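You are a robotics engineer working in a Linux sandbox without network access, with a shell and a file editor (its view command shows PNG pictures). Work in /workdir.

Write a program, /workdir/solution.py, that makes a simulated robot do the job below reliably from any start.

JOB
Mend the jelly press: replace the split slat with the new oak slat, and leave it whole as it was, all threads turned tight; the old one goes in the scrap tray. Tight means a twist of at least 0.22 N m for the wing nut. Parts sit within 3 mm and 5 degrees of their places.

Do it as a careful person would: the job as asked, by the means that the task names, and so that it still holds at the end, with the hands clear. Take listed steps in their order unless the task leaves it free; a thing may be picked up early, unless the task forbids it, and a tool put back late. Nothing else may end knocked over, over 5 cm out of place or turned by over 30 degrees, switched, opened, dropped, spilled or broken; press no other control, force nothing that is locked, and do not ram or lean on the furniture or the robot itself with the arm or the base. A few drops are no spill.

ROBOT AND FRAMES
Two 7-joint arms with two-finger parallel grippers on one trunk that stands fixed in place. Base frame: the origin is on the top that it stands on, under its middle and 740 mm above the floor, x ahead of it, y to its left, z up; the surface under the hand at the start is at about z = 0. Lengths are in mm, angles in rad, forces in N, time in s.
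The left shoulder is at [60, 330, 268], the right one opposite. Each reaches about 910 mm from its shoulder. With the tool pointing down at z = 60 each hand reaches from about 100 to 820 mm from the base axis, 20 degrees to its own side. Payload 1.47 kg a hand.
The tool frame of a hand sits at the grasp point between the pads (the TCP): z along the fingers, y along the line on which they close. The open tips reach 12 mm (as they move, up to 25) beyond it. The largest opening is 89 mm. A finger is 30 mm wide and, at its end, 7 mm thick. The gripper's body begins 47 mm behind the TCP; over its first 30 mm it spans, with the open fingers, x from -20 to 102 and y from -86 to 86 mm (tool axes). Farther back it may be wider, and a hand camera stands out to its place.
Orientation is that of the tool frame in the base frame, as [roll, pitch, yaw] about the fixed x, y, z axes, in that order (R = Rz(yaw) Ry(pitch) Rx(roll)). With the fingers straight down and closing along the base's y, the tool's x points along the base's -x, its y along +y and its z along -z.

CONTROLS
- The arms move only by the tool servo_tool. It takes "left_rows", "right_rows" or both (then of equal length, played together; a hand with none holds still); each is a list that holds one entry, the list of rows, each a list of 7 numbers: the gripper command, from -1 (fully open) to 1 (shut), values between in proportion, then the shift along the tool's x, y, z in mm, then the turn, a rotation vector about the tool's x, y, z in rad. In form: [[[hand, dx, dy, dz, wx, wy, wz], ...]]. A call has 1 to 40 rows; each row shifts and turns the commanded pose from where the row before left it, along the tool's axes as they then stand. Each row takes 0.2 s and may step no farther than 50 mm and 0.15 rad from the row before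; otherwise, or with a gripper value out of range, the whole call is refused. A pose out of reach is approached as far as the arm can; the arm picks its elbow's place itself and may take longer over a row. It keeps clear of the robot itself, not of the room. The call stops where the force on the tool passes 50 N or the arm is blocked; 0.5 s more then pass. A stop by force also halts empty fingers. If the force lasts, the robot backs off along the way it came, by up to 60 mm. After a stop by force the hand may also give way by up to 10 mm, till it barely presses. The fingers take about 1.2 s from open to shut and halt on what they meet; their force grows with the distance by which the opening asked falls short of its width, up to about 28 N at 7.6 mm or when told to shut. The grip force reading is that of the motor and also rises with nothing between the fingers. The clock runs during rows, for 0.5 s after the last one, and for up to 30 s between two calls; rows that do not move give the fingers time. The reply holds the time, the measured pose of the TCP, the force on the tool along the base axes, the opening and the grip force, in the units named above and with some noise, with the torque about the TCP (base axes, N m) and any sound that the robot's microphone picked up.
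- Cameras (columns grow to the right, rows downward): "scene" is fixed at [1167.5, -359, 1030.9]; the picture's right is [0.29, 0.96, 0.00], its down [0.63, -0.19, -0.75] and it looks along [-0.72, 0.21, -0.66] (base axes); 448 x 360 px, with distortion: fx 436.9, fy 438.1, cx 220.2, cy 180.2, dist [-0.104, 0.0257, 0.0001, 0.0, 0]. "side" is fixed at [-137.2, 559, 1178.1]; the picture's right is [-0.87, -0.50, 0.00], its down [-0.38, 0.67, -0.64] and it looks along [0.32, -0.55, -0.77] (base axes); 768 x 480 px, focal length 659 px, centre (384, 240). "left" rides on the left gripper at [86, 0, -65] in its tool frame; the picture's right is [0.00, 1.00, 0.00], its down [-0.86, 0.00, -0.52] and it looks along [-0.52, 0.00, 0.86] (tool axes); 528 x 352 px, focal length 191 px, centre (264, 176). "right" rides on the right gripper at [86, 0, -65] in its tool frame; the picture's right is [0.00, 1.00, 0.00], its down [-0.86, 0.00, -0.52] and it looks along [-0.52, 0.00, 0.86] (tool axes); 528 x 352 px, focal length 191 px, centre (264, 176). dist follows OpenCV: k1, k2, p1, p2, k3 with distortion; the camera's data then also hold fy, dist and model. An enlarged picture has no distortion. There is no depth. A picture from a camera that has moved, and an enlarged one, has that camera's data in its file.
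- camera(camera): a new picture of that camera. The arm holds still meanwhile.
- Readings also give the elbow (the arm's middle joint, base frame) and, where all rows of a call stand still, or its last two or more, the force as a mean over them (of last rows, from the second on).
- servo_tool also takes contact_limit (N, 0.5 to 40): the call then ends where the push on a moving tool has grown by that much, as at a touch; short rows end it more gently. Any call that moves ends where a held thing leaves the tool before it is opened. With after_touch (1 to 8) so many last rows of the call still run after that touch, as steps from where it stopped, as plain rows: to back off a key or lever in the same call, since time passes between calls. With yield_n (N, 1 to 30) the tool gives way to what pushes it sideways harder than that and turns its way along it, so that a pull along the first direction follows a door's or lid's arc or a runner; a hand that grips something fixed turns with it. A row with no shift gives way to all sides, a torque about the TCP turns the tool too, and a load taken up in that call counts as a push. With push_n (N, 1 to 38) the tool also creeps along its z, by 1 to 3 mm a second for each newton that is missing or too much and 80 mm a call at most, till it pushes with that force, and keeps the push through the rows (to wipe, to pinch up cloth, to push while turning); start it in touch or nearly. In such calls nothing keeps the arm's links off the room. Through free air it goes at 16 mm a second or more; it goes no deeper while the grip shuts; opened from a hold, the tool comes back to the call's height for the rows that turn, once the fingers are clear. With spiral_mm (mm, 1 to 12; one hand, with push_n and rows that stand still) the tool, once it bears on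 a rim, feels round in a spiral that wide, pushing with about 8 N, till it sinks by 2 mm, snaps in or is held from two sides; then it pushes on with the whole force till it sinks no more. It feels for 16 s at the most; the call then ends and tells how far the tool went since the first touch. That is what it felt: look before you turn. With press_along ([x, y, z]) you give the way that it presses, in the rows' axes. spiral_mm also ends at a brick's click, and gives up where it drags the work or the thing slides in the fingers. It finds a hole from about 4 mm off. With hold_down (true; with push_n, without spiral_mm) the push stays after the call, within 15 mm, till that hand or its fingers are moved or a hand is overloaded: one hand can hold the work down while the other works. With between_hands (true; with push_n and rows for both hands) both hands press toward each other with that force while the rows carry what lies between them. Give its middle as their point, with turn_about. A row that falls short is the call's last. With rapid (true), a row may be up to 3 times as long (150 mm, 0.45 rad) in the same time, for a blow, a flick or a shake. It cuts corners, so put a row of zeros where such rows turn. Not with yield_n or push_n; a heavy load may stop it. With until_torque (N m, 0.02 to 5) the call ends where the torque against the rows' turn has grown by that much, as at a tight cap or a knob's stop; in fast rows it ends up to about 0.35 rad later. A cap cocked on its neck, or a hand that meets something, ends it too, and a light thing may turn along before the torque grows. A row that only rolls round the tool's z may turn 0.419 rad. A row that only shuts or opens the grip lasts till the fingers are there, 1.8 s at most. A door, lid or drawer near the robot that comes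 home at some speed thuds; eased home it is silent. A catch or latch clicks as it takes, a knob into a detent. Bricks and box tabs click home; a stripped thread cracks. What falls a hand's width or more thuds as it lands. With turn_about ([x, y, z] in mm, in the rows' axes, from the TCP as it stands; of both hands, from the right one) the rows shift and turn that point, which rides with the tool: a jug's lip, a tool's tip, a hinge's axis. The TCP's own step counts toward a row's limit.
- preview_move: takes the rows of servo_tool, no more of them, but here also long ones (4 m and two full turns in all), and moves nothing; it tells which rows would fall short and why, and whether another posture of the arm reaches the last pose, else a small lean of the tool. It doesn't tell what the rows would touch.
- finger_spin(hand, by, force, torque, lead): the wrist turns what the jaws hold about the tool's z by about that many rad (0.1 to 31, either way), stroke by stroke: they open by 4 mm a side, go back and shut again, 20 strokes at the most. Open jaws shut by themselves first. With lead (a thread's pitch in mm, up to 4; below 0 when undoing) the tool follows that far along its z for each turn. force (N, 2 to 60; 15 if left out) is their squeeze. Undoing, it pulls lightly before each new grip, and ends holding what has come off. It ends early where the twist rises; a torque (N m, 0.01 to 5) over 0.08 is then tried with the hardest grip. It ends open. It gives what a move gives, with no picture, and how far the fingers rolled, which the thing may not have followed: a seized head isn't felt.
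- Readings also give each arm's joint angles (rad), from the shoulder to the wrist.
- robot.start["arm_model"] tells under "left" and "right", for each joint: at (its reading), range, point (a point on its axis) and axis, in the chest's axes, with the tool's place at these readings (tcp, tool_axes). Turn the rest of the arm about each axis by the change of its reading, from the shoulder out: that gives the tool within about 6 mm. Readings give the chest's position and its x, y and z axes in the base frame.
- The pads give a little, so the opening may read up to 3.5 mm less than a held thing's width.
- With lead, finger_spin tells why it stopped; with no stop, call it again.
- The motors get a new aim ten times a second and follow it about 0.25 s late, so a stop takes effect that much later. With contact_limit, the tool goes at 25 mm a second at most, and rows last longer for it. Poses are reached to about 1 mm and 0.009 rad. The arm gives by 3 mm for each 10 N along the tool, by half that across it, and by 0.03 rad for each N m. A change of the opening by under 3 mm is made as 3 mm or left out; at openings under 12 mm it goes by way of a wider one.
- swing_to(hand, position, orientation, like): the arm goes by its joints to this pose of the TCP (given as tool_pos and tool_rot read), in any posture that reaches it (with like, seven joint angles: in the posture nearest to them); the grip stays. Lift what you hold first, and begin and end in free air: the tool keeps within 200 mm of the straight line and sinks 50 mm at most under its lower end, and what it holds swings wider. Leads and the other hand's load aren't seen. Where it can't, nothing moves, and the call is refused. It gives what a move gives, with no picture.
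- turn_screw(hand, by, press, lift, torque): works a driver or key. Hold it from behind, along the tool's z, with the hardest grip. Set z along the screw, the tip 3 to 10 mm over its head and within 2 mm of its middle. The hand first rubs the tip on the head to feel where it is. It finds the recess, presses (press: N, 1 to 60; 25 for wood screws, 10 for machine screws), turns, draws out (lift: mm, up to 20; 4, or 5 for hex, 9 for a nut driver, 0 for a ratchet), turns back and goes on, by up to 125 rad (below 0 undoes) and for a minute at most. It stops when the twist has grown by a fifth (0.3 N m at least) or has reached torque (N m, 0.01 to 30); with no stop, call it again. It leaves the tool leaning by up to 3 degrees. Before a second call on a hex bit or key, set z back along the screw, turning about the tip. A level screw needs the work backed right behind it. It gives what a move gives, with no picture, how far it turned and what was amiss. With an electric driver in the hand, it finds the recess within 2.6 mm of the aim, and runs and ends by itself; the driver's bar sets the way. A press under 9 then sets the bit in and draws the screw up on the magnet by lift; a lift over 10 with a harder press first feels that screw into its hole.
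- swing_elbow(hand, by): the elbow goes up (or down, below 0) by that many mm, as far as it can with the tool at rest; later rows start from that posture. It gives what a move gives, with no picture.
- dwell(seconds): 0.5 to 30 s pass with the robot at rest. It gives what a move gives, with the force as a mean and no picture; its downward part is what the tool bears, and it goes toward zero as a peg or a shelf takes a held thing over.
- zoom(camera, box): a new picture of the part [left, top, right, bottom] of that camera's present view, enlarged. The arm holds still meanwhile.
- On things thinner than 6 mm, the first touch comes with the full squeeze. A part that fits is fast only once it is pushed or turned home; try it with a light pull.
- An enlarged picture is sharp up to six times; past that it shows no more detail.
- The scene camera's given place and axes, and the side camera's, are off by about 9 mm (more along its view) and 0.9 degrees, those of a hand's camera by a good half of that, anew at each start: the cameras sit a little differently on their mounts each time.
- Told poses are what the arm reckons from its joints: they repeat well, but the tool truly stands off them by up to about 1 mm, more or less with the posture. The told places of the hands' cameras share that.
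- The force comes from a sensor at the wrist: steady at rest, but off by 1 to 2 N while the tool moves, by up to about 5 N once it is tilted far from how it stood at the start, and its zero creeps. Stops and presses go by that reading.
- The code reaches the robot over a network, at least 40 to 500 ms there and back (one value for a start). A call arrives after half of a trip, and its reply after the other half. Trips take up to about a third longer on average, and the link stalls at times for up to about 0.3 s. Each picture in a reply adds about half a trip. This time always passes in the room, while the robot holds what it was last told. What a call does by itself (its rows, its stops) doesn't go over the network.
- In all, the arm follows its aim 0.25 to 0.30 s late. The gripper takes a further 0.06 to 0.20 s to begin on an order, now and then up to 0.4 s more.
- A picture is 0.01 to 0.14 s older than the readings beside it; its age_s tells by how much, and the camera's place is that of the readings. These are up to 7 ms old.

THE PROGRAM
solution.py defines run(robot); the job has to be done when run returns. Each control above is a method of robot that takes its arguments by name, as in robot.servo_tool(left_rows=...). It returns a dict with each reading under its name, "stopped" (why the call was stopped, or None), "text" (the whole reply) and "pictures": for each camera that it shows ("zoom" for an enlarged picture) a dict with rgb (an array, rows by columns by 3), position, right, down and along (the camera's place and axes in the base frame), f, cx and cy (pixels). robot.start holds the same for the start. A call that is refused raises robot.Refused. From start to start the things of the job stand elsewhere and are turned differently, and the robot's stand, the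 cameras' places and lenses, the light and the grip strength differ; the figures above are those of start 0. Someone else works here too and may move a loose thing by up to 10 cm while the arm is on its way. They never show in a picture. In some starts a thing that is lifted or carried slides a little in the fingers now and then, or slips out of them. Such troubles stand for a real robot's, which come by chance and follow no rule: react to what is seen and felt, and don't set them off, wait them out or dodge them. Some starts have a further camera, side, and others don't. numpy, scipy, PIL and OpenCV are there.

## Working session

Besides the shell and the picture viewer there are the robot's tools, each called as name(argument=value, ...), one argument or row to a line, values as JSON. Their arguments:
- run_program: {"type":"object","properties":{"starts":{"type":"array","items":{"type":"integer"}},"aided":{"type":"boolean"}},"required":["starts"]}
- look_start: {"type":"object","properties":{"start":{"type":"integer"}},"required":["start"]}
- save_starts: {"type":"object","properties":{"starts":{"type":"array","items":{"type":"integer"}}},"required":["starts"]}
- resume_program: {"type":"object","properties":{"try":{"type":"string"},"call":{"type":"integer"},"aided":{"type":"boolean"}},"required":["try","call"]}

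Start 0 reads:
clock: 0.0
left_tool_pos: [339.1, 196.1, 479.7]
left_tool_rot: [-3.141, 0.002, 3.14]
left_wrist_force: [0.0, 0.0, 0.0]
left_ft_torque: [0.0, 0.0, 0.0]
left_grip_width: 88.9
left_grip_force: 0.0
left_joint angles: [1.019, -0.475, -0.354, 1.712, -0.169, 1.873, -2.491]
left_elbow: [29.0, 415.9, 550.8]
right_tool_pos: [378.9, -97.9, 438.4]
right_tool_rot: [3.14, 0.002, -3.142]
right_wrist_force: [0.0, 0.0, 0.0]
right_ft_torque: [0.0, 0.0, 0.0]
right_grip_width: 88.9
right_grip_force: 0.0
right_joint angles: [0.803, -0.222, -0.143, 1.663, -0.031, 1.695, -2.484]
right_elbow: [55.9, -345.1, 565.1]
chest position: [0.1, 0.1, 268.0]
chest axes: [[1.0, -0.0004, 0.0], [0.0004, 1.0, 0.0], [0.0, 0.0, 1.0]]
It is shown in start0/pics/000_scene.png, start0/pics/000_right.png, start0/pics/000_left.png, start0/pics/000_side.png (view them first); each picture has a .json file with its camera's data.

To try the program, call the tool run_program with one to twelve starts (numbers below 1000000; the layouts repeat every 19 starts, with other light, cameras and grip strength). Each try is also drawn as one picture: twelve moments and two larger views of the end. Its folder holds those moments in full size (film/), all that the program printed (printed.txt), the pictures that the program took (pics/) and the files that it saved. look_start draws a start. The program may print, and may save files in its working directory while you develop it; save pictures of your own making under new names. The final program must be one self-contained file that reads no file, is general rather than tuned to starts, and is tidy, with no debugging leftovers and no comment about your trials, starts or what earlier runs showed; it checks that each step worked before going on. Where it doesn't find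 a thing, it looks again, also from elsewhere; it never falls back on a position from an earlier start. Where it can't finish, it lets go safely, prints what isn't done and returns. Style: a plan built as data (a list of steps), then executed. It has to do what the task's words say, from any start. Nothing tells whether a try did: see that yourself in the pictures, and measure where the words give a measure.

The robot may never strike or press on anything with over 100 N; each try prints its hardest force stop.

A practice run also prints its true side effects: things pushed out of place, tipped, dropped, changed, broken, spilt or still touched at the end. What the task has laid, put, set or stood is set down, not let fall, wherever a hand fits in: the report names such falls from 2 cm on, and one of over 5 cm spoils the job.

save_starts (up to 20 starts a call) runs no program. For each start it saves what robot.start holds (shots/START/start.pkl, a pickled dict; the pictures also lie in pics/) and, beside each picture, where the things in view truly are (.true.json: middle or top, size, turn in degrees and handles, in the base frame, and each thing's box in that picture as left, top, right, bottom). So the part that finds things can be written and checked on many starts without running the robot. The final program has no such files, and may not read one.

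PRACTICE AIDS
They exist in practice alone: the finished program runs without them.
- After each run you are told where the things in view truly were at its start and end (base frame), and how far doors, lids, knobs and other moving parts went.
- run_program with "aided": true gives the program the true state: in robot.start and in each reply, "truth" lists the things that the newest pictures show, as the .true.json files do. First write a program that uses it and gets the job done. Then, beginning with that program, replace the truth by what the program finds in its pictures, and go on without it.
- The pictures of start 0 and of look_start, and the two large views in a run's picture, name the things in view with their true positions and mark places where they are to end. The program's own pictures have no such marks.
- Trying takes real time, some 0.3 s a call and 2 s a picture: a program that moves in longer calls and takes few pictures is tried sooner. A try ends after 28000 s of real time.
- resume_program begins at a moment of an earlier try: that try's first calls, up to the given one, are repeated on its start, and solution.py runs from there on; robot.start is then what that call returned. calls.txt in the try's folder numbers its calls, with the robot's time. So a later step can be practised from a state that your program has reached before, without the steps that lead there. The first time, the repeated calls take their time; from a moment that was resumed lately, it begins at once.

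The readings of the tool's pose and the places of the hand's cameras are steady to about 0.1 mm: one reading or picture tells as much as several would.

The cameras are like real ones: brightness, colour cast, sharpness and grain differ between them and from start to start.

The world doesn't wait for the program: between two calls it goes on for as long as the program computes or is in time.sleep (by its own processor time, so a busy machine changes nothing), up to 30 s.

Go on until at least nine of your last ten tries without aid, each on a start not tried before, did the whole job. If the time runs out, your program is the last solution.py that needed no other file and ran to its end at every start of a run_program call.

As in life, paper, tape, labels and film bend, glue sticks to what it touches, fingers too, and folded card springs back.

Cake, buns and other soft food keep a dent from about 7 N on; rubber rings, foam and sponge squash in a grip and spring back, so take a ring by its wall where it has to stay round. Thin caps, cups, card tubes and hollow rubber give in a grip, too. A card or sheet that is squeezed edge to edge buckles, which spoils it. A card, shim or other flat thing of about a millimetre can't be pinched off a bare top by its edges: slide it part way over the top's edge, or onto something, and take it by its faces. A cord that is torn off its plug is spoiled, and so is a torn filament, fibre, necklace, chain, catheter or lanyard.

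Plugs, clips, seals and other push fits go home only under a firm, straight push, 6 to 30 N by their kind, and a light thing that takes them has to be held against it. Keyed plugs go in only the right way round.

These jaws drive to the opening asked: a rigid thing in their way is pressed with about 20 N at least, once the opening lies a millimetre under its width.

```bash
cd /workdir; ls -laR . | head -60; nproc; free -g; python3 -V; python3 -c "import cv2, scipy, numpy; print(cv2.__version__, scipy.__version__, numpy.__version__)"
```

```text
.:
total 16
drwxr-xr-x  4 agent agent 4096 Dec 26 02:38 .
drwxr-xr-x 22 root  root  4096 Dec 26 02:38 ..
drwxr-xr-x  2 agent agent 4096 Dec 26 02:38 pics
drwxr-xr-x  3 agent agent 4096 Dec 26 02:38 start0

./pics:
total 8
drwxr-xr-x 2 agent agent 4096 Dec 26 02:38 .
drwxr-xr-x 4 agent agent 4096 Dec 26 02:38 ..

./start0:
total 12
drwxr-xr-x 3 agent agent 4096 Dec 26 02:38 .
drwxr-xr-x 4 agent agent 4096 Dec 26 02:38 ..
drwxr-xr-x 2 agent agent 4096 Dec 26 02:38 pics

./start0/pics:
total 1316
drwxr-xr-x 2 agent agent   4096 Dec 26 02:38 .
drwxr-xr-x 3 agent agent   4096 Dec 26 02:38 ..
-rw-r--r-- 1 agent agent    192 Jan  1  1970 000_left.json
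-rw-r--r-- 1 agent agent 245878 Jan  1  1970 000_left.png
-rw-r--r-- 1 agent agent    191 Jan  1  1970 000_right.json
-rw-r--r-- 1 agent agent 270617 Jan  1  1970 000_right.png
-rw-r--r-- 1 agent agent    269 Jan  1  1970 000_scene.json
-rw-r--r-- 1 agent agent 272584 Jan  1  1970 000_scene.png
-rw-r--r-- 1 agent agent    197 Jan  1  1970 000_side.json
-rw-r--r-- 1 agent agent 521385 Jan  1  1970 000_side.png
2
               total        used        free      shared  buff/cache   available
Mem:               3           0           3           0           0           3
Swap:              0           0           0
Python 3.13.15
4.12.0 1.16.1 2.3.5
```

View /workdir/start0/pics/000_scene.png

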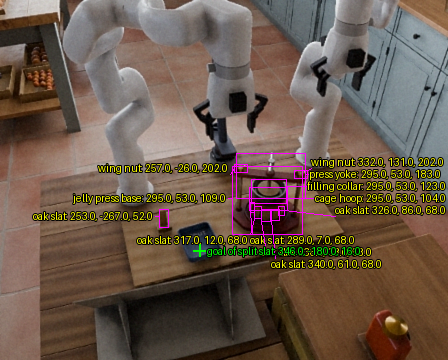

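View /workdir/start0/pics/000_right.png

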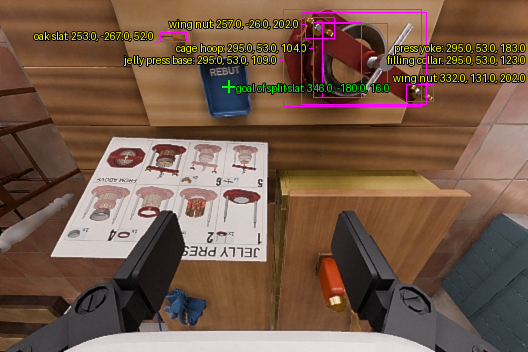

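View /workdir/start0/pics/000_left.png

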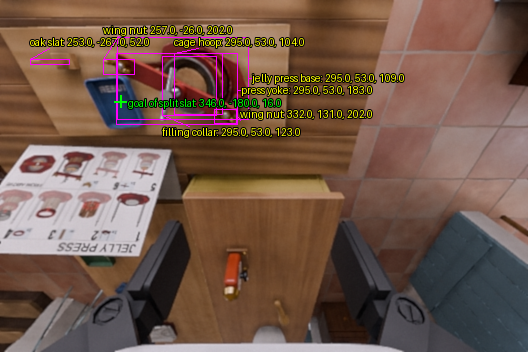

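View /workdir/start0/pics/000_side.png

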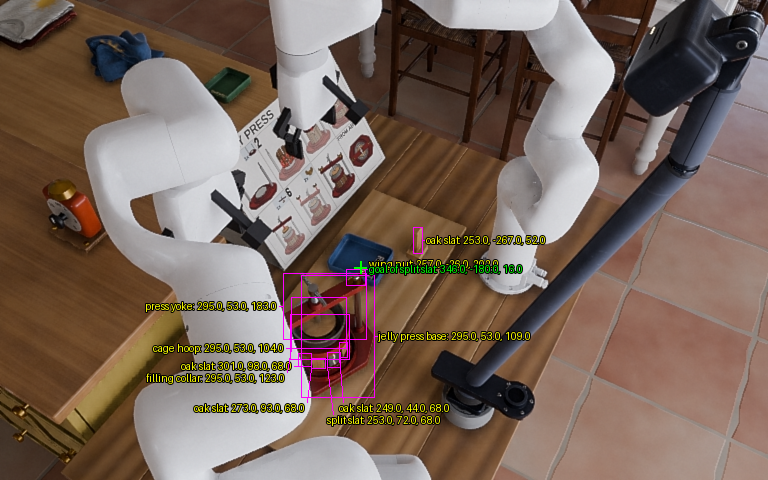

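save_starts(
  starts=[0,1,2,3,4,5,6,7,8,9,10,11,12,13,14,15,16,17,18],
)

```text
shots/0: start.pkl, pics/000_scene.true.json, pics/000_right.true.json, pics/000_left.true.json, pics/000_side.true.json
shots/1: start.pkl, pics/000_scene.true.json, pics/000_right.true.json, pics/000_left.true.json, pics/000_side.true.json
shots/2: start.pkl, pics/000_scene.true.json, pics/000_right.true.json, pics/000_left.true.json, pics/000_side.true.json
shots/3: start.pkl, pics/000_scene.true.json, pics/000_right.true.json, pics/000_left.true.json, pics/000_side.true.json
shots/4: start.pkl, pics/000_scene.true.json, pics/000_right.true.json, pics/000_left.true.json, pics/000_side.true.json
shots/5: start.pkl, pics/000_scene.true.json, pics/000_right.true.json, pics/000_left.true.json, pics/000_side.true.json
shots/6: start.pkl, pics/000_scene.true.json, pics/000_right.true.json, pics/000_left.true.json, pics/000_side.true.json
shots/7: start.pkl, pics/000_scene.true.json, pics/000_right.true.json, pics/000_left.true.json, pics/000_side.true.json
shots/8: start.pkl, pics/000_scene.true.json, pics/000_right.true.json, pics/000_left.true.json, pics/000_side.true.json
shots/9: start.pkl, pics/000_scene.true.json, pics/000_right.true.json, pics/000_left.true.json, pics/000_side.true.json
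shots/10: start.pkl, pics/000_scene.true.json, pics/000_right.true.json, pics/000_left.true.json, pics/000_side.true.json
shots/11: start.pkl, pics/000_scene.true.json, pics/000_right.true.json, pics/000_left.true.json, pics/000_side.true.json
shots/12: start.pkl, pics/000_scene.true.json, pics/000_right.true.json, pics/000_left.true.json, pics/000_side.true.json
shots/13: start.pkl, pics/000_scene.true.json, pics/000_right.true.json, pics/000_left.true.json, pics/000_side.true.json
shots/14: start.pkl, pics/000_scene.true.json, pics/000_right.true.json, pics/000_left.true.json, pics/000_side.true.json
shots/15: start.pkl, pics/000_scene.true.json, pics/000_right.true.json, pics/000_left.true.json, pics/000_side.true.json
shots/16: start.pkl, pics/000_scene.true.json, pics/000_right.true.json, pics/000_left.true.json, pics/000_side.true.json
shots/17: start.pkl, pics/000_scene.true.json, pics/000_right.true.json, pics/000_left.true.json, pics/000_side.true.json
shots/18: start.pkl, pics/000_scene.true.json, pics/000_right.true.json, pics/000_left.true.json, pics/000_side.true.json
```

```bash
cd /workdir; cat start0/pics/*.json; ls shots shots/0 shots/0/pics
```

```text
{"position": [252.9, 196.2, 543.3], "right": [0.0002, 1.0, 0.0006], "down": [0.8543, -0.0005, 0.5198], "along": [0.5198, 0.0005, -0.8543], "f": 191.3, "cx": 264.0, "cy": 176.0, "age_s": 0.045}{"position": [292.9, -97.7, 504.2], "right": [-0.0017, 1.0, 0.002], "down": [0.8544, 0.0004, 0.5196], "along": [0.5196, 0.0026, -0.8544], "f": 191.3, "cx": 264.0, "cy": 176.0, "age_s": 0.019}{"position": [1167.5, -359.0, 1030.9], "right": [0.2856, 0.9583, 0.0], "down": [0.6339, -0.1889, -0.75], "along": [-0.7187, 0.2142, -0.6615], "f": 436.9, "cx": 220.2, "cy": 180.2, "fy": 438.1, "dist": [-0.104, 0.0257, 0.0001, 0.0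, 0], "model": "radial", "age_s": 0.104}{"position": [-137.2, 559.0, 1178.1], "right": [-0.8667, -0.4989, 0.0], "down": [-0.3844, 0.6677, -0.6376], "along": [0.3181, -0.5526, -0.7704], "f": 659.4, "cx": 384.0, "cy": 240.0, "age_s": 0.08}shots:
0
1
10
11
12
13
14
15
16
17
18
2
3
4
5
6
7
8
9

shots/0:
pics
start.pkl

shots/0/pics:
000_left.json
000_left.png
000_left.true.json
000_right.json
000_right.png
000_right.true.json
000_scene.json
000_scene.png
000_scene.true.json
000_side.json
000_side.png
000_side.true.json
```

```bash
cd /workdir; cat shots/0/pics/000_side.true.json; echo; cat shots/0/pics/000_right.true.json; echo; python3 -c "
import pickle
d=pickle.load(open('shots/0/start.pkl','rb'))
for k,v in d.items():
    if k=='pictures':
        for c,p in v.items(): print(c,{a:(b if a!='rgb' else b.shape) for a,b in p.items()})
    else: print(k,':',v)
"
```

```text
{"time_s": 0.0, "things": [{"name": "jelly press base", "centre": [295.0, 53.0, 109.0], "size": [210.0, 144.0, 193.0], "yaw": -115.0, "tilt": 0, "foot_top_z": [12.0, 205.0], "box": [301, 275, 374, 397]}, {"name": "oak slat", "centre": [253.0, -267.0, 52.0], "size": [22.0, 8.0, 80.0], "yaw": -89.0, "tilt": 0, "foot_top_z": [12.0, 92.0], "box": [413, 227, 422, 253]}, {"name": "oak slat", "centre": [249.0, 44.0, 68.0], "size": [22.0, 8.0, 80.0], "yaw": -79.0, "tilt": 0, "foot_top_z": [28.0, 108.0], "box": [339, 342, 347, 357]}, {"name": "oak slat", "centre": [289.0, 7.0, 68.0], "size": [22.0, 8.0, 80.0], "yaw": -7.0, "tilt": 0, "foot_top_z": [28.0, 108.0]}, {"name": "oak slat", "centre": [317.0, 12.0, 68.0], "size": [22.0, 8.0, 80.0], "yaw": 29.0, "tilt": 0, "foot_top_z": [28.0, 108.0]}, {"name": "oak slat", "centre": [336.0, 33.0, 68.0], "size": [22.0, 8.0, 80.0], "yaw": 65.0, "tilt": 0, "foot_top_z": [28.0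, 108.0]}, {"name": "oak slat", "centre": [340.0, 61.0, 68.0], "size": [22.0, 8.0, 80.0], "yaw": 101.0, "tilt": 0, "foot_top_z": [28.0, 108.0]}, {"name": "oak slat", "centre": [326.0, 86.0, 68.0], "size": [22.0, 8.0, 80.0], "yaw": 137.0, "tilt": 0, "foot_top_z": [28.0, 108.0]}, {"name": "oak slat", "centre": [301.0, 98.0, 68.0], "size": [22.0, 8.0, 80.0], "yaw": 173.0, "tilt": 0, "foot_top_z": [28.0, 108.0], "box": [298, 353, 311, 366]}, {"name": "oak slat", "centre": [273.0, 93.0, 68.0], "size": [22.0, 8.0, 80.0], "yaw": -151.0, "tilt": 0, "foot_top_z": [28.0, 108.0], "box": [311, 358, 325, 368]}, {"name": "cage hoop", "centre": [295.0, 53.0, 104.0], "size": [114.0, 114.0, 17.0], "yaw": -115.0, "tilt": 0, "foot_top_z": [96.0, 113.0], "box": [290, 314, 349, 359]}, {"name": "filling collar", "centre": [295.0, 53.0, 123.0], "size": [104.0, 101.0, 35.0], "yaw": -115.0, "tilt": 0, "foot_top_z": [106.0, 141.0], "box": [291, 297, 346, 348]}, {"name": "press yoke", "centre": [295.0, 53.0, 183.0], "size": [200.0, 80.0, 116.0], "yaw": -115.0, "tilt": 0, "foot_top_z": [125.0, 241.0], "box": [283, 273, 366, 339]}, {"name": "wing nut", "centre": [332.0, 131.0, 202.0], "size": [38.0, 18.0, 22.0], "yaw": -115.0, "tilt": 0, "foot_top_z": [191.0, 213.0]}, {"name": "wing nut", "centre": [257.0, -26.0, 202.0], "size": [38.0, 18.0, 22.0], "yaw": -115.0, "tilt": 0, "foot_top_z": [191.0, 213.0], "box": [346, 269, 365, 285]}, {"name": "split slat", "centre": [253.0, 72.0, 68.0], "size": [22.0, 8.0, 80.0], "yaw": -115.0, "tilt": 0, "foot_top_z": [28.0, 108.0], "box": [327, 352, 340, 367]}]}
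{"time_s": 0.0, "things": [{"name": "jelly press base", "centre": [295.0, 53.0, 109.0], "size": [210.0, 144.0, 193.0], "yaw": -115.0, "tilt": 0, "foot_top_z": [12.0, 205.0], "box": [283, 9, 421, 106]}, {"name": "oak slat", "centre": [253.0, -267.0, 52.0], "size": [22.0, 8.0, 80.0], "yaw": -89.0, "tilt": 0, "foot_top_z": [12.0, 92.0], "box": [160, 32, 186, 41]}, {"name": "oak slat", "centre": [249.0, 44.0, 68.0], "size": [22.0, 8.0, 80.0], "yaw": -79.0, "tilt": 0, "foot_top_z": [28.0, 108.0]}, {"name": "oak slat", "centre": [289.0, 7.0, 68.0], "size": [22.0, 8.0, 80.0], "yaw": -7.0, "tilt": 0, "foot_top_z": [28.0, 108.0]}, {"name": "oak slat", "centre": [317.0, 12.0, 68.0], "size": [22.0, 8.0, 80.0], "yaw": 29.0, "tilt": 0, "foot_top_z": [28.0, 108.0]}, {"name": "oak slat", "centre": [336.0, 33.0, 68.0], "size": [22.0, 8.0, 80.0], "yaw": 65.0, "tilt": 0, "foot_top_z": [28.0, 108.0]}, {"name": "oak slat", "centre": [340.0, 61.0, 68.0], "size": [22.0, 8.0, 80.0], "yaw": 101.0, "tilt": 0, "foot_top_z": [28.0, 108.0]}, {"name": "oak slat", "centre": [326.0, 86.0, 68.0], "size": [22.0, 8.0, 80.0], "yaw": 137.0, "tilt": 0, "foot_top_z": [28.0, 108.0]}, {"name": "oak slat", "centre": [301.0, 98.0, 68.0], "size": [22.0, 8.0, 80.0], "yaw": 173.0, "tilt": 0, "foot_top_z": [28.0, 108.0]}, {"name": "oak slat", "centre": [273.0, 93.0, 68.0], "size": [22.0, 8.0, 80.0], "yaw": -151.0, "tilt": 0, "foot_top_z": [28.0, 108.0]}, {"name": "cage hoop", "centre": [295.0, 53.0, 104.0], "size": [114.0, 114.0, 17.0], "yaw": -115.0, "tilt": 0, "foot_top_z": [96.0, 113.0], "box": [313, 22, 361, 97]}, {"name": "filling collar", "centre": [295.0, 53.0, 123.0], "size": [104.0, 101.0, 35.0], "yaw": -115.0, "tilt": 0, "foot_top_z": [106.0, 141.0], "box": [322, 23, 387, 97]}, {"name": "press yoke", "centre":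 [295.0, 53.0, 183.0], "size": [200.0, 80.0, 116.0], "yaw": -115.0, "tilt": 0, "foot_top_z": [125.0, 241.0], "box": [301, 12, 426, 104]}, {"name": "wing nut", "centre": [332.0, 131.0, 202.0], "size": [38.0, 18.0, 22.0], "yaw": -115.0, "tilt": 0, "foot_top_z": [191.0, 213.0], "box": [406, 84, 433, 101]}, {"name": "wing nut", "centre": [257.0, -26.0, 202.0], "size": [38.0, 18.0, 22.0], "yaw": -115.0, "tilt": 0, "foot_top_z": [191.0, 213.0], "box": [305, 17, 334, 38]}, {"name": "split slat", "centre": [253.0, 72.0, 68.0], "size": [22.0, 8.0, 80.0], "yaw": -115.0, "tilt": 0, "foot_top_z": [28.0, 108.0]}]}
stopped : None
text : clock: 0.0
left_tool_pos: [339.1, 196.1, 479.7]
left_tool_rot: [-3.141, 0.002, 3.14]
left_wrist_force: [0.0, 0.0, 0.0]
left_ft_torque: [0.0, 0.0, 0.0]
left_grip_width: 88.9
left_grip_force: 0.0
left_joint angles: [1.019, -0.475, -0.354, 1.712, -0.169, 1.873, -2.491]
left_elbow: [29.0, 415.9, 550.8]
right_tool_pos: [378.9, -97.9, 438.4]
right_tool_rot: [3.14, 0.002, -3.142]
right_wrist_force: [0.0, 0.0, 0.0]
right_ft_torque: [0.0, 0.0, 0.0]
right_grip_width: 88.9
right_grip_force: 0.0
right_joint angles: [0.803, -0.222, -0.143, 1.663, -0.031, 1.695, -2.484]
right_elbow: [55.9, -345.1, 565.1]
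chest position: [0.1, 0.1, 268.0]
chest axes: [[1.0, -0.0004, 0.0], [0.0004, 1.0, 0.0], [0.0, 0.0, 1.0]]
clock : 0.0
left_tool_pos : [339.1, 196.1, 479.7]
left_tool_rot : [-3.141, 0.002, 3.14]
left_wrist_force : [0.0, 0.0, 0.0]
left_ft_torque : [0.0, 0.0, 0.0]
left_grip_width : 88.9
left_grip_force : 0.0
left_joint angles : [1.019, -0.475, -0.354, 1.712, -0.169, 1.873, -2.491]
left_elbow : [29.0, 415.9, 550.8]
right_tool_pos : [378.9, -97.9, 438.4]
right_tool_rot : [3.14, 0.002, -3.142]
right_wrist_force : [0.0, 0.0, 0.0]
right_ft_torque : [0.0, 0.0, 0.0]
right_grip_width : 88.9
right_grip_force : 0.0
right_joint angles : [0.803, -0.222, -0.143, 1.663, -0.031, 1.695, -2.484]
right_elbow : [55.9, -345.1, 565.1]
chest position : [0.1, 0.1, 268.0]
chest axes : [[1.0, -0.0004, 0.0], [0.0004, 1.0, 0.0], [0.0, 0.0, 1.0]]
scene {'position': array([1167.5, -359. , 1030.9]), 'right': array([0.2856, 0.9583, 0.    ]), 'down': array([ 0.6339, -0.1889, -0.75  ]), 'along': array([-0.7187,  0.2142, -0.6615]), 'f': 436.9, 'cx': 220.2, 'cy': 180.2, 'fy': 438.1, 'dist': array([-1.04e-01,  2.57e-02,  1.00e-04,  0.00e+00,  0.00e+00]), 'model': 'radial', 'age_s': 0.104, 'rgb': (360, 448, 3)}
right {'position': array([292.9, -97.7, 504.2]), 'right': array([-0.0017,  1.    ,  0.002 ]), 'down': array([8.544e-01, 4.000e-04, 5.196e-01]), 'along': array([ 0.5196,  0.0026, -0.8544]), 'f': 191.3, 'cx': 264.0, 'cy': 176.0, 'age_s': 0.019, 'rgb': (352, 528, 3)}
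left {'position': array([252.9, 196.2, 543.3]), 'right': array([2.e-04, 1.e+00, 6.e-04]), 'down': array([ 8.543e-01, -5.000e-04,  5.198e-01]), 'along': array([ 5.198e-01,  5.000e-04, -8.543e-01]), 'f': 191.3, 'cx': 264.0, 'cy': 176.0, 'age_s': 0.045, 'rgb': (352, 528, 3)}
side {'position': array([-137.2,  559. , 1178.1]), 'right': array([-0.8667, -0.4989,  0.    ]), 'down': array([-0.3844,  0.6677, -0.6376]), 'along': array([ 0.3181, -0.5526, -0.7704]), 'f': 659.4, 'cx': 384.0, 'cy': 240.0, 'age_s': 0.08, 'rgb': (480, 768, 3)}
arm_model : {'left': {'at': [1.01997, -0.47456, -0.35465, 1.71252, -0.1686, 1.87239, -2.49128], 'range': [[-3.05433, 3.05433], [-2.02458, 2.05949], [-3.05433, 3.05433], [-0.05236, 3.15905], [-3.05433, 3.05433], [-1.65806, 3.10669], [-3.05433, 3.05433]], 'point': [[60.0, 330.0, 0.0], [60.0, 330.0, 0.0], [-10.1, 444.1, 260.7], [28.4, 416.3, 283.2], [278.0, 242.2, 458.3], [278.0, 242.2, 458.3], [338.7, 196.1, 361.4]], 'axis': [[0.0, 0.0, -1.0], [0.8521, 0.5234, 0.0], [0.2391, -0.3894, -0.8895], [0.6374, 0.754, -0.1587], [-0.759, 0.5787, -0.2985], [0.606, 0.7955, 0.0014], [-0.0021, -0.0002, 1.0]], 'slides': [False, False, False, False, False, False, False], 'tcp': [339.0, 196.2, 211.6], 'tool_axes': [[-1.0, 0.0008, -0.0021], [0.0008, 1.0, 0.0002], [0.0021, 0.0002, -1.0]]}, 'right': {'at': [0.80285, -0.22113, -0.14364, 1.66382, -0.03089, 1.69419, -2.4836], 'range': [[-3.05433, 3.05433], [-2.02458, 2.05949], [-3.05433, 3.05433], [-0.05236, 3.15905], [-3.05433, 3.05433], [-1.65806, 3.10669], [-3.05433, 3.05433]], 'point': [[60.0, -330.0, 0.0], [60.0, -330.0, 0.0], [15.4, -376.2, 285.9], [56.0, -345.0, 297.3], [318.5, -144.9, 417.1], [318.5, -144.9, 417.1], [378.7, -98.2, 320.3]], 'axis': [[0.0, 0.0, 1.0], [-0.7194, 0.6946, 0.0], [-0.1524, -0.1578, 0.9756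], [-0.6149, 0.788, 0.0314], [0.7845, 0.6073, 0.1255], [-0.6122, 0.7907, 0.0007], [0.0015, 0.0021, -1.0]], 'slides': [False, False, False, False, False, False, False], 'tcp': [379.0, -97.8, 170.5], 'tool_axes': [[-1.0, -0.0009, -0.0015], [-0.0009, 1.0, 0.0021], [0.0015, 0.0021, -1.0]]}}
```

```bash
cd /workdir; cat > lay.py <<'E'
import json,pickle,glob,numpy as np
for s in range(19):
    d=pickle.load(open(f'shots/{s}/start.pkl','rb'))
    th={}
    for f in glob.glob(f'shots/{s}/pics/*.true.json'):
        for t in json.load(open(f))['things']:
            th[(t['name'],tuple(t['centre']))]=t
    th=list(th.values())
    b=[t for t in th if t['name']=='jelly press base'][0]
    print(s,list(d['pictures']),'L',d['left_tool_pos'],'R',d['right_tool_pos'],d['chest position'])
    print('   base',b['centre'],b['size'],b['yaw'],b['foot_top_z'])
    n=0
    for t in th:
        r=np.array(t['centre'][:2])-b['centre'][:2]
        if t['name']=='oak slat' and np.hypot(*r)<60: n+=1; continue
        if t is b: continue
        print('     ',t['name'],t['centre'],t['size'],t['yaw'],t['tilt'],t['foot_top_z'],'r=%.1f a=%.0f'%(np.hypot(*r),(np.degrees(np.arctan2(r[1],r[0]))-b['yaw'])%360))
    print('    n',n)
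E
python3 lay.py
python3 -c "
from PIL import Image
for c in ['right','side']:
  im=Image.open(f'shots/0/pics/000_{c}.png'); im.resize((im.width*2,im.height*2),Image.LANCZOS).save(f'pics/s0_{c}.png')
"
```

```text
0 ['scene', 'right', 'left', 'side'] L [339.1, 196.1, 479.7] R [378.9, -97.9, 438.4] [0.1, 0.1, 268.0]
   base [295.0, 53.0, 109.0] [210.0, 144.0, 193.0] -115.0 [12.0, 205.0]
      oak slat [253.0, -267.0, 52.0] [22.0, 8.0, 80.0] -89.0 0 [12.0, 92.0] r=322.7 a=18
      cage hoop [295.0, 53.0, 104.0] [114.0, 114.0, 17.0] -115.0 0 [96.0, 113.0] r=0.0 a=115
      filling collar [295.0, 53.0, 123.0] [104.0, 101.0, 35.0] -115.0 0 [106.0, 141.0] r=0.0 a=115
      press yoke [295.0, 53.0, 183.0] [200.0, 80.0, 116.0] -115.0 0 [125.0, 241.0] r=0.0 a=115
      wing nut [332.0, 131.0, 202.0] [38.0, 18.0, 22.0] -115.0 0 [191.0, 213.0] r=86.3 a=180
      wing nut [257.0, -26.0, 202.0] [38.0, 18.0, 22.0] -115.0 0 [191.0, 213.0] r=87.7 a=359
      split slat [253.0, 72.0, 68.0] [22.0, 8.0, 80.0] -115.0 0 [28.0, 108.0] r=46.1 a=271
    n 8
1 ['scene', 'right', 'left', 'side'] L [318.8, 34.2, 369.1] R [274.1, -279.3, 497.9] [-0.1, 0.1, 267.9]
   base [375.0, -82.0, 109.0] [210.0, 144.0, 193.0] -113.0 [12.0, 205.0]
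      oak slat [311.0, -332.0, 52.0] [22.0, 8.0, 80.0] -89.0 0 [12.0, 92.0] r=258.1 a=9
      cage hoop [375.0, -82.0, 104.0] [114.0, 114.0, 17.0] -113.0 0 [96.0, 113.0] r=0.0 a=113
      filling collar [375.0, -82.0, 123.0] [104.0, 101.0, 35.0] -113.0 0 [106.0, 141.0] r=0.0 a=113
      press yoke [375.0, -82.0, 183.0] [200.0, 80.0, 116.0] -113.0 0 [125.0, 241.0] r=0.0 a=113
      wing nut [410.0, -2.0, 202.0] [38.0, 18.0, 22.0] -113.0 0 [191.0, 213.0] r=87.3 a=179
      wing nut [341.0, -162.0, 202.0] [38.0, 18.0, 22.0] -113.0 0 [191.0, 213.0] r=86.9 a=360
    n 9
2 ['scene', 'right', 'left', 'side'] L [371.2, 124.8, 427.0] R [344.6, -185.8, 391.9] [0.1, 0.0, 268.0]
   base [289.0, -9.0, 109.0] [210.0, 144.0, 193.0] -111.0 [12.0, 205.0]
      oak slat [196.0, -220.0, 52.0] [22.0, 8.0, 80.0] -94.0 0 [12.0, 92.0] r=230.6 a=357
      cage hoop [289.0, -9.0, 104.0] [114.0, 114.0, 17.0] -111.0 0 [96.0, 113.0] r=0.0 a=111
      filling collar [289.0, -9.0, 123.0] [104.0, 101.0, 35.0] -111.0 0 [106.0, 141.0] r=0.0 a=111
      press yoke [289.0, -9.0, 183.0] [200.0, 80.0, 116.0] -111.0 0 [125.0, 241.0] r=0.0 a=111
      wing nut [321.0, 72.0, 202.0] [38.0, 18.0, 22.0] -111.0 0 [191.0, 213.0] r=87.1 a=179
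      wing nut [257.0, -90.0, 202.0] [38.0, 18.0, 22.0] -111.0 0 [191.0, 213.0] r=87.1 a=359
      split slat [246.0, 8.0, 68.0] [22.0, 8.0, 80.0] -111.0 0 [28.0, 108.0] r=46.2 a=269
    n 8
3 ['scene', 'right', 'left', 'side'] L [386.6, 255.0, 481.9] R [381.5, -90.8, 467.3] [-0.1, 0.1, 268.0]
   base [278.0, 91.0, 109.0] [210.0, 144.0, 193.0] -72.0 [12.0, 205.0]
      oak slat [207.0, -158.0, 52.0] [22.0, 8.0, 80.0] -90.0 0 [12.0, 92.0] r=258.9 a=326
      cage hoop [278.0, 91.0, 104.0] [114.0, 114.0, 17.0] -72.0 0 [96.0, 113.0] r=0.0 a=72
      filling collar [278.0, 91.0, 123.0] [104.0, 101.0, 35.0] -72.0 0 [106.0, 141.0] r=0.0 a=72
      press yoke [278.0, 91.0, 183.0] [200.0, 80.0, 116.0] -72.0 0 [125.0, 241.0] r=0.0 a=72
      wing nut [252.0, 174.0, 202.0] [38.0, 18.0, 22.0] -72.0 0 [191.0, 213.0] r=87.0 a=179
      wing nut [304.0, 8.0, 202.0] [38.0, 18.0, 22.0] -72.0 0 [191.0, 213.0] r=87.0 a=359
      split slat [234.0, 77.0, 68.0] [22.0, 8.0, 80.0] -72.0 0 [28.0, 108.0] r=46.2 a=270
    n 8Traceback (most recent call last):
  File "/workdir/lay.py", line 7, in <module>
    th[(t['name'],tuple(t['centre']))]=t
                        ~^^^^^^^^^^
KeyError: 'centre'
```

```bash
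cd /workdir; cat > lay.py <<'E'
import json,pickle,glob,numpy as np
for s in range(19):
    d=pickle.load(open(f'shots/{s}/start.pkl','rb'))
    th={}
    for f in glob.glob(f'shots/{s}/pics/*.true.json'):
        for t in json.load(open(f))['things']:
            if 'centre' not in t: print('??',t); continue
            th[(t['name'],tuple(t['centre']))]=t
    th=list(th.values())
    b=[t for t in th if t['name']=='jelly press base'][0]
    print(s,list(d['pictures']),'L',d['left_tool_pos'],'R',d['right_tool_pos'])
    print('   base',b['centre'],b['size'],b['yaw'],b['foot_top_z'])
    n=0
    for t in th:
        r=np.array(t['centre'][:2])-b['centre'][:2]
        if t['name']=='oak slat' and np.hypot(*r)<60: n+=1; continue
        if t is b or t['name'] in('cage hoop','filling collar','press yoke'): continue
        print('     ',t['name'],t['centre'],t['size'],t['yaw'],t['tilt'],t['foot_top_z'],'r=%.1f a=%.0f'%(np.hypot(*r),(np.degrees(np.arctan2(r[1],r[0]))-b['yaw'])%360))
    print('    n',n)
E
python3 lay.py
```

```text
0 ['scene', 'right', 'left', 'side'] L [339.1, 196.1, 479.7] R [378.9, -97.9, 438.4]
   base [295.0, 53.0, 109.0] [210.0, 144.0, 193.0] -115.0 [12.0, 205.0]
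      oak slat [253.0, -267.0, 52.0] [22.0, 8.0, 80.0] -89.0 0 [12.0, 92.0] r=322.7 a=18
      wing nut [332.0, 131.0, 202.0] [38.0, 18.0, 22.0] -115.0 0 [191.0, 213.0] r=86.3 a=180
      wing nut [257.0, -26.0, 202.0] [38.0, 18.0, 22.0] -115.0 0 [191.0, 213.0] r=87.7 a=359
      split slat [253.0, 72.0, 68.0] [22.0, 8.0, 80.0] -115.0 0 [28.0, 108.0] r=46.1 a=271
    n 8
1 ['scene', 'right', 'left', 'side'] L [318.8, 34.2, 369.1] R [274.1, -279.3, 497.9]
   base [375.0, -82.0, 109.0] [210.0, 144.0, 193.0] -113.0 [12.0, 205.0]
      oak slat [311.0, -332.0, 52.0] [22.0, 8.0, 80.0] -89.0 0 [12.0, 92.0] r=258.1 a=9
      wing nut [410.0, -2.0, 202.0] [38.0, 18.0, 22.0] -113.0 0 [191.0, 213.0] r=87.3 a=179
      wing nut [341.0, -162.0, 202.0] [38.0, 18.0, 22.0] -113.0 0 [191.0, 213.0] r=86.9 a=360
    n 9
2 ['scene', 'right', 'left', 'side'] L [371.2, 124.8, 427.0] R [344.6, -185.8, 391.9]
   base [289.0, -9.0, 109.0] [210.0, 144.0, 193.0] -111.0 [12.0, 205.0]
      oak slat [196.0, -220.0, 52.0] [22.0, 8.0, 80.0] -94.0 0 [12.0, 92.0] r=230.6 a=357
      wing nut [321.0, 72.0, 202.0] [38.0, 18.0, 22.0] -111.0 0 [191.0, 213.0] r=87.1 a=179
      wing nut [257.0, -90.0, 202.0] [38.0, 18.0, 22.0] -111.0 0 [191.0, 213.0] r=87.1 a=359
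      split slat [246.0, 8.0, 68.0] [22.0, 8.0, 80.0] -111.0 0 [28.0, 108.0] r=46.2 a=269
    n 8
3 ['scene', 'right', 'left', 'side'] L [386.6, 255.0, 481.9] R [381.5, -90.8, 467.3]
   base [278.0, 91.0, 109.0] [210.0, 144.0, 193.0] -72.0 [12.0, 205.0]
      oak slat [207.0, -158.0, 52.0] [22.0, 8.0, 80.0] -90.0 0 [12.0, 92.0] r=258.9 a=326
      wing nut [252.0, 174.0, 202.0] [38.0, 18.0, 22.0] -72.0 0 [191.0, 213.0] r=87.0 a=179
      wing nut [304.0, 8.0, 202.0] [38.0, 18.0, 22.0] -72.0 0 [191.0, 213.0] r=87.0 a=359
      split slat [234.0, 77.0, 68.0] [22.0, 8.0, 80.0] -72.0 0 [28.0, 108.0] r=46.2 a=270
    n 8
?? {'name': 'scrap tray inside', 'top': [374.0, -330.0, 16.0], 'size': [92.0, 112.0], 'yaw': -95.0}
?? {'name': 'scrap tray inside', 'top': [374.0, -330.0, 16.0], 'size': [92.0, 112.0], 'yaw': -95.0}
?? {'name': 'scrap tray inside', 'top': [374.0, -330.0, 16.0], 'size': [92.0, 112.0], 'yaw': -95.0}
?? {'name': 'scrap tray inside', 'top': [374.0, -330.0, 16.0], 'size': [92.0, 112.0], 'yaw': -95.0}
4 ['scene', 'right', 'left', 'side'] L [369.9, 129.9, 419.7] R [360.4, -153.4, 448.7]
   base [354.0, 58.0, 109.0] [210.0, 144.0, 193.0] -129.0 [12.0, 205.0]
      oak slat [268.0, -259.0, 52.0] [22.0, 8.0, 80.0] -95.0 0 [12.0, 92.0] r=328.5 a=24
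      wing nut [409.0, 125.0, 202.0] [38.0, 18.0, 22.0] -129.0 0 [191.0, 213.0] r=86.7 a=180
      wing nut [299.0, -9.0, 202.0] [38.0, 18.0, 22.0] -129.0 0 [191.0, 213.0] r=86.7 a=360
      split slat [318.0, 87.0, 68.0] [22.0, 8.0, 80.0] -129.0 0 [28.0, 108.0] r=46.2 a=270
    n 7
5 ['scene', 'right', 'left', 'side'] L [319.3, 227.0, 481.3] R [388.5, -50.3, 462.0]
   base [336.0, 99.0, 109.0] [210.0, 144.0, 193.0] -90.0 [12.0, 205.0]
      oak slat [312.0, -170.0, 52.0] [22.0, 8.0, 80.0] -86.0 0 [12.0, 92.0] r=270.1 a=355
      wing nut [335.0, 186.0, 202.0] [38.0, 18.0, 22.0] -90.0 0 [191.0, 213.0] r=87.0 a=181
      wing nut [336.0, 12.0, 202.0] [38.0, 18.0, 22.0] -90.0 0 [191.0, 213.0] r=87.0 a=0
      split slat [290.0, 99.0, 68.0] [22.0, 8.0, 80.0] -90.0 0 [28.0, 108.0] r=46.0 a=270
    n 8
?? {'name': 'scrap tray inside', 'top': [317.0, -297.0, 16.0], 'size': [92.0, 112.0], 'yaw': -90.0}
?? {'name': 'scrap tray inside', 'top': [317.0, -297.0, 16.0], 'size': [92.0, 112.0], 'yaw': -90.0}
?? {'name': 'scrap tray inside', 'top': [317.0, -297.0, 16.0], 'size': [92.0, 112.0], 'yaw': -90.0}
?? {'name': 'scrap tray inside', 'top': [317.0, -297.0, 16.0], 'size': [92.0, 112.0], 'yaw': -90.0}
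6 ['scene', 'right', 'left', 'side'] L [319.7, 19.0, 467.2] R [283.7, -270.2, 498.0]
   base [237.0, -73.0, 109.0] [210.0, 144.0, 193.0] -87.0 [12.0, 205.0]
      oak slat [205.0, -235.0, 52.0] [22.0, 8.0, 80.0] -90.0 0 [12.0, 92.0] r=165.1 a=346
      wing nut [233.0, 14.0, 202.0] [38.0, 18.0, 22.0] -87.0 0 [191.0, 213.0] r=87.1 a=180
      wing nut [241.0, -159.0, 202.0] [38.0, 18.0, 22.0] -87.0 0 [191.0, 213.0] r=86.1 a=360
      split slat [191.0, -75.0, 68.0] [22.0, 8.0, 80.0] -87.0 0 [28.0, 108.0] r=46.0 a=269
    n 7
7 ['scene', 'right', 'left', 'side'] L [336.2, 200.4, 398.1] R [374.8, -112.6, 465.0]
   base [371.0, 90.0, 109.0] [210.0, 144.0, 193.0] -77.0 [12.0, 205.0]
      oak slat [274.0, -224.0, 52.0] [22.0, 8.0, 80.0] -96.0 0 [12.0, 92.0] r=328.6 a=330
      wing nut [352.0, 175.0, 202.0] [38.0, 18.0, 22.0] -77.0 0 [191.0, 213.0] r=87.1 a=180
      wing nut [391.0, 6.0, 202.0] [38.0, 18.0, 22.0] -77.0 0 [191.0, 213.0] r=86.3 a=0
    n 9
8 ['scene', 'right', 'left', 'side'] L [309.3, 240.7, 471.9] R [318.9, -31.5, 494.5]
   base [289.0, 125.0, 109.0] [210.0, 144.0, 193.0] -119.0 [12.0, 205.0]
      oak slat [202.0, -123.0, 52.0] [22.0, 8.0, 80.0] -99.0 0 [12.0, 92.0] r=262.8 a=10
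      wing nut [331.0, 202.0, 202.0] [38.0, 18.0, 22.0] -119.0 0 [191.0, 213.0] r=87.7 a=180
      wing nut [247.0, 49.0, 202.0] [38.0, 18.0, 22.0] -119.0 0 [191.0, 213.0] r=86.8 a=0
      split slat [249.0, 147.0, 68.0] [22.0, 8.0, 80.0] -119.0 0 [28.0, 108.0] r=45.7 a=270
    n 8
9 ['scene', 'right', 'left', 'side'] L [322.5, 222.6, 450.5] R [455.6, -81.0, 411.0]
   base [294.0, 107.0, 109.0] [210.0, 144.0, 193.0] -113.0 [12.0, 205.0]
      oak slat [251.0, -208.0, 52.0] [22.0, 8.0, 80.0] -85.0 0 [12.0, 92.0] r=317.9 a=15
      wing nut [328.0, 187.0, 202.0] [38.0, 18.0, 22.0] -113.0 0 [191.0, 213.0] r=86.9 a=180
      wing nut [261.0, 27.0, 202.0] [38.0, 18.0, 22.0] -113.0 0 [191.0, 213.0] r=86.5 a=1
      split slat [252.0, 125.0, 68.0] [22.0, 8.0, 80.0] -113.0 0 [28.0, 108.0] r=45.7 a=270
    n 8
10 ['scene', 'right', 'left', 'side'] L [320.7, -2.6, 488.3] R [384.2, -420.1, 428.2]
   base [228.0, -81.0, 109.0] [210.0, 144.0, 193.0] -65.0 [12.0, 205.0]
      oak slat [222.0, -375.0, 52.0] [22.0, 8.0, 80.0] -87.0 0 [12.0, 92.0] r=294.1 a=334
      wing nut [192.0, -2.0, 202.0] [38.0, 18.0, 22.0] -65.0 0 [191.0, 213.0] r=86.8 a=179
      wing nut [264.0, -160.0, 202.0] [38.0, 18.0, 22.0] -65.0 0 [191.0, 213.0] r=86.8 a=359
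    n 9
?? {'name': 'scrap tray inside', 'top': [422.0, -233.0, 16.0], 'size': [92.0, 112.0], 'yaw': -90.0}
?? {'name': 'scrap tray inside', 'top': [422.0, -233.0, 16.0], 'size': [92.0, 112.0], 'yaw': -90.0}
?? {'name': 'scrap tray inside', 'top': [422.0, -233.0, 16.0], 'size': [92.0, 112.0], 'yaw': -90.0}
?? {'name': 'scrap tray inside', 'top': [422.0, -233.0, 16.0], 'size': [92.0, 112.0], 'yaw': -90.0}
11 ['scene', 'right', 'left', 'side'] L [372.8, 120.2, 411.1] R [328.7, -211.5, 485.8]
   base [349.0, -18.0, 109.0] [210.0, 144.0, 193.0] -72.0 [12.0, 205.0]
      oak slat [310.0, -172.0, 52.0] [22.0, 8.0, 80.0] -90.0 0 [12.0, 92.0] r=158.9 a=328
      wing nut [322.0, 65.0, 202.0] [38.0, 18.0, 22.0] -72.0 0 [191.0, 213.0] r=87.3 a=180
      wing nut [375.0, -101.0, 202.0] [38.0, 18.0, 22.0] -72.0 0 [191.0, 213.0] r=87.0 a=359
      split slat [305.0, -32.0, 68.0] [22.0, 8.0, 80.0] -72.0 0 [28.0, 108.0] r=46.2 a=270
      press board [369.0, 29.0, 14.0] [650.0, 250.0, 28.0] -90.0 0 [0.0, 28.0] r=51.1 a=139
    n 6
12 ['scene', 'right', 'left', 'side'] L [379.3, 97.5, 405.3] R [335.4, -201.6, 471.0]
   base [275.0, 24.0, 109.0] [210.0, 144.0, 193.0] -76.0 [12.0, 205.0]
      oak slat [271.0, -263.0, 52.0] [22.0, 8.0, 80.0] -85.0 0 [12.0, 92.0] r=287.0 a=345
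      wing nut [254.0, 108.0, 202.0] [38.0, 18.0, 22.0] -76.0 0 [191.0, 213.0] r=86.6 a=180
      wing nut [296.0, -60.0, 202.0] [38.0, 18.0, 22.0] -76.0 0 [191.0, 213.0] r=86.6 a=0
    n 9
13 ['scene', 'right', 'left', 'side'] L [386.0, 256.5, 473.6] R [384.8, -72.1, 466.1]
   base [316.0, 100.0, 109.0] [210.0, 144.0, 193.0] -94.0 [12.0, 205.0]
      oak slat [274.0, -272.0, 52.0] [22.0, 8.0, 80.0] -93.0 0 [12.0, 92.0] r=374.4 a=358
      wing nut [322.0, 187.0, 202.0] [38.0, 18.0, 22.0] -94.0 0 [191.0, 213.0] r=87.2 a=180
      wing nut [310.0, 13.0, 202.0] [38.0, 18.0, 22.0] -94.0 0 [191.0, 213.0] r=87.2 a=0
      split slat [270.0, 103.0, 68.0] [22.0, 8.0, 80.0] -94.0 0 [28.0, 108.0] r=46.1 a=270
    n 8
?? {'name': 'scrap tray inside', 'top': [379.0, -145.0, 16.0], 'size': [92.0, 112.0], 'yaw': 85.0}
?? {'name': 'scrap tray inside', 'top': [379.0, -145.0, 16.0], 'size': [92.0, 112.0], 'yaw': 85.0}
?? {'name': 'scrap tray inside', 'top': [379.0, -145.0, 16.0], 'size': [92.0, 112.0], 'yaw': 85.0}
?? {'name': 'scrap tray inside', 'top': [379.0, -145.0, 16.0], 'size': [92.0, 112.0], 'yaw': 85.0}
14 ['scene', 'right', 'left', 'side'] L [366.1, 139.7, 468.7] R [377.6, -103.4, 493.3]
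   base [306.0, 51.0, 109.0] [210.0, 144.0, 193.0] -82.0 [12.0, 205.0]
      oak slat [273.0, -217.0, 52.0] [22.0, 8.0, 80.0] -88.0 0 [12.0, 92.0] r=270.0 a=345
      wing nut [293.0, 137.0, 202.0] [38.0, 18.0, 22.0] -82.0 0 [191.0, 213.0] r=87.0 a=181
      wing nut [319.0, -36.0, 202.0] [38.0, 18.0, 22.0] -82.0 0 [191.0, 213.0] r=88.0 a=0
      split slat [260.0, 44.0, 68.0] [22.0, 8.0, 80.0] -82.0 0 [28.0, 108.0] r=46.5 a=271
    n 6
15 ['scene', 'right', 'left', 'side'] L [352.5, 171.3, 490.2] R [375.0, -113.8, 437.9]
   base [318.0, 62.0, 109.0] [210.0, 144.0, 193.0] -143.0 [12.0, 205.0]
      oak slat [244.0, -305.0, 52.0] [22.0, 8.0, 80.0] -91.0 0 [12.0, 92.0] r=374.4 a=42
      wing nut [387.0, 114.0, 202.0] [38.0, 18.0, 22.0] -143.0 0 [191.0, 213.0] r=86.4 a=180
      wing nut [248.0, 10.0, 202.0] [38.0, 18.0, 22.0] -143.0 0 [191.0, 213.0] r=87.2 a=360
      split slat [290.0, 99.0, 68.0] [22.0, 8.0, 80.0] -143.0 0 [28.0, 108.0] r=46.4 a=270
    n 8
16 ['scene', 'right', 'left', 'side'] L [319.3, 31.9, 368.6] R [261.4, -291.2, 487.1]
   base [391.0, -127.0, 109.0] [210.0, 144.0, 193.0] -101.0 [12.0, 205.0]
      oak slat [328.0, -351.0, 52.0] [22.0, 8.0, 80.0] -90.0 0 [12.0, 92.0] r=232.7 a=355
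      wing nut [408.0, -41.0, 202.0] [38.0, 18.0, 22.0] -101.0 0 [191.0, 213.0] r=87.7 a=180
      wing nut [374.0, -212.0, 202.0] [38.0, 18.0, 22.0] -101.0 0 [191.0, 213.0] r=86.7 a=360
    n 9
17 ['scene', 'right', 'left', 'side'] L [328.0, 213.8, 487.5] R [380.6, -89.2, 416.2]
   base [299.0, 126.0, 109.0] [210.0, 144.0, 193.0] -114.0 [12.0, 205.0]
      oak slat [204.0, -156.0, 52.0] [22.0, 8.0, 80.0] -93.0 0 [12.0, 92.0] r=297.6 a=5
      wing nut [334.0, 206.0, 202.0] [38.0, 18.0, 22.0] -114.0 0 [191.0, 213.0] r=87.3 a=180
      wing nut [264.0, 47.0, 202.0] [38.0, 18.0, 22.0] -114.0 0 [191.0, 213.0] r=86.4 a=0
      split slat [257.0, 145.0, 68.0] [22.0, 8.0, 80.0] -114.0 0 [28.0, 108.0] r=46.1 a=270
    n 8
?? {'name': 'scrap tray inside', 'top': [410.0, -127.0, 16.0], 'size': [92.0, 112.0], 'yaw': -87.0}
?? {'name': 'scrap tray inside', 'top': [410.0, -127.0, 16.0], 'size': [92.0, 112.0], 'yaw': -87.0}
?? {'name': 'scrap tray inside', 'top': [410.0, -127.0, 16.0], 'size': [92.0, 112.0], 'yaw': -87.0}
?? {'name': 'scrap tray inside', 'top': [410.0, -127.0, 16.0], 'size': [92.0, 112.0], 'yaw': -87.0}
18 ['scene', 'right', 'left', 'side'] L [338.8, 197.6, 482.1] R [370.6, -127.0, 473.4]
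   base [350.0, 89.0, 109.0] [210.0, 144.0, 193.0] -111.0 [12.0, 205.0]
      oak slat [296.0, -70.0, 52.0] [22.0, 8.0, 80.0] -87.0 0 [12.0, 92.0] r=167.9 a=2
      wing nut [382.0, 170.0, 202.0] [38.0, 18.0, 22.0] -111.0 0 [191.0, 213.0] r=87.1 a=179
      wing nut [318.0, 8.0, 202.0] [38.0, 18.0, 22.0] -111.0 0 [191.0, 213.0] r=87.1 a=359
      split slat [307.0, 106.0, 68.0] [22.0, 8.0, 80.0] -111.0 0 [28.0, 108.0] r=46.2 a=269
    n 7
```

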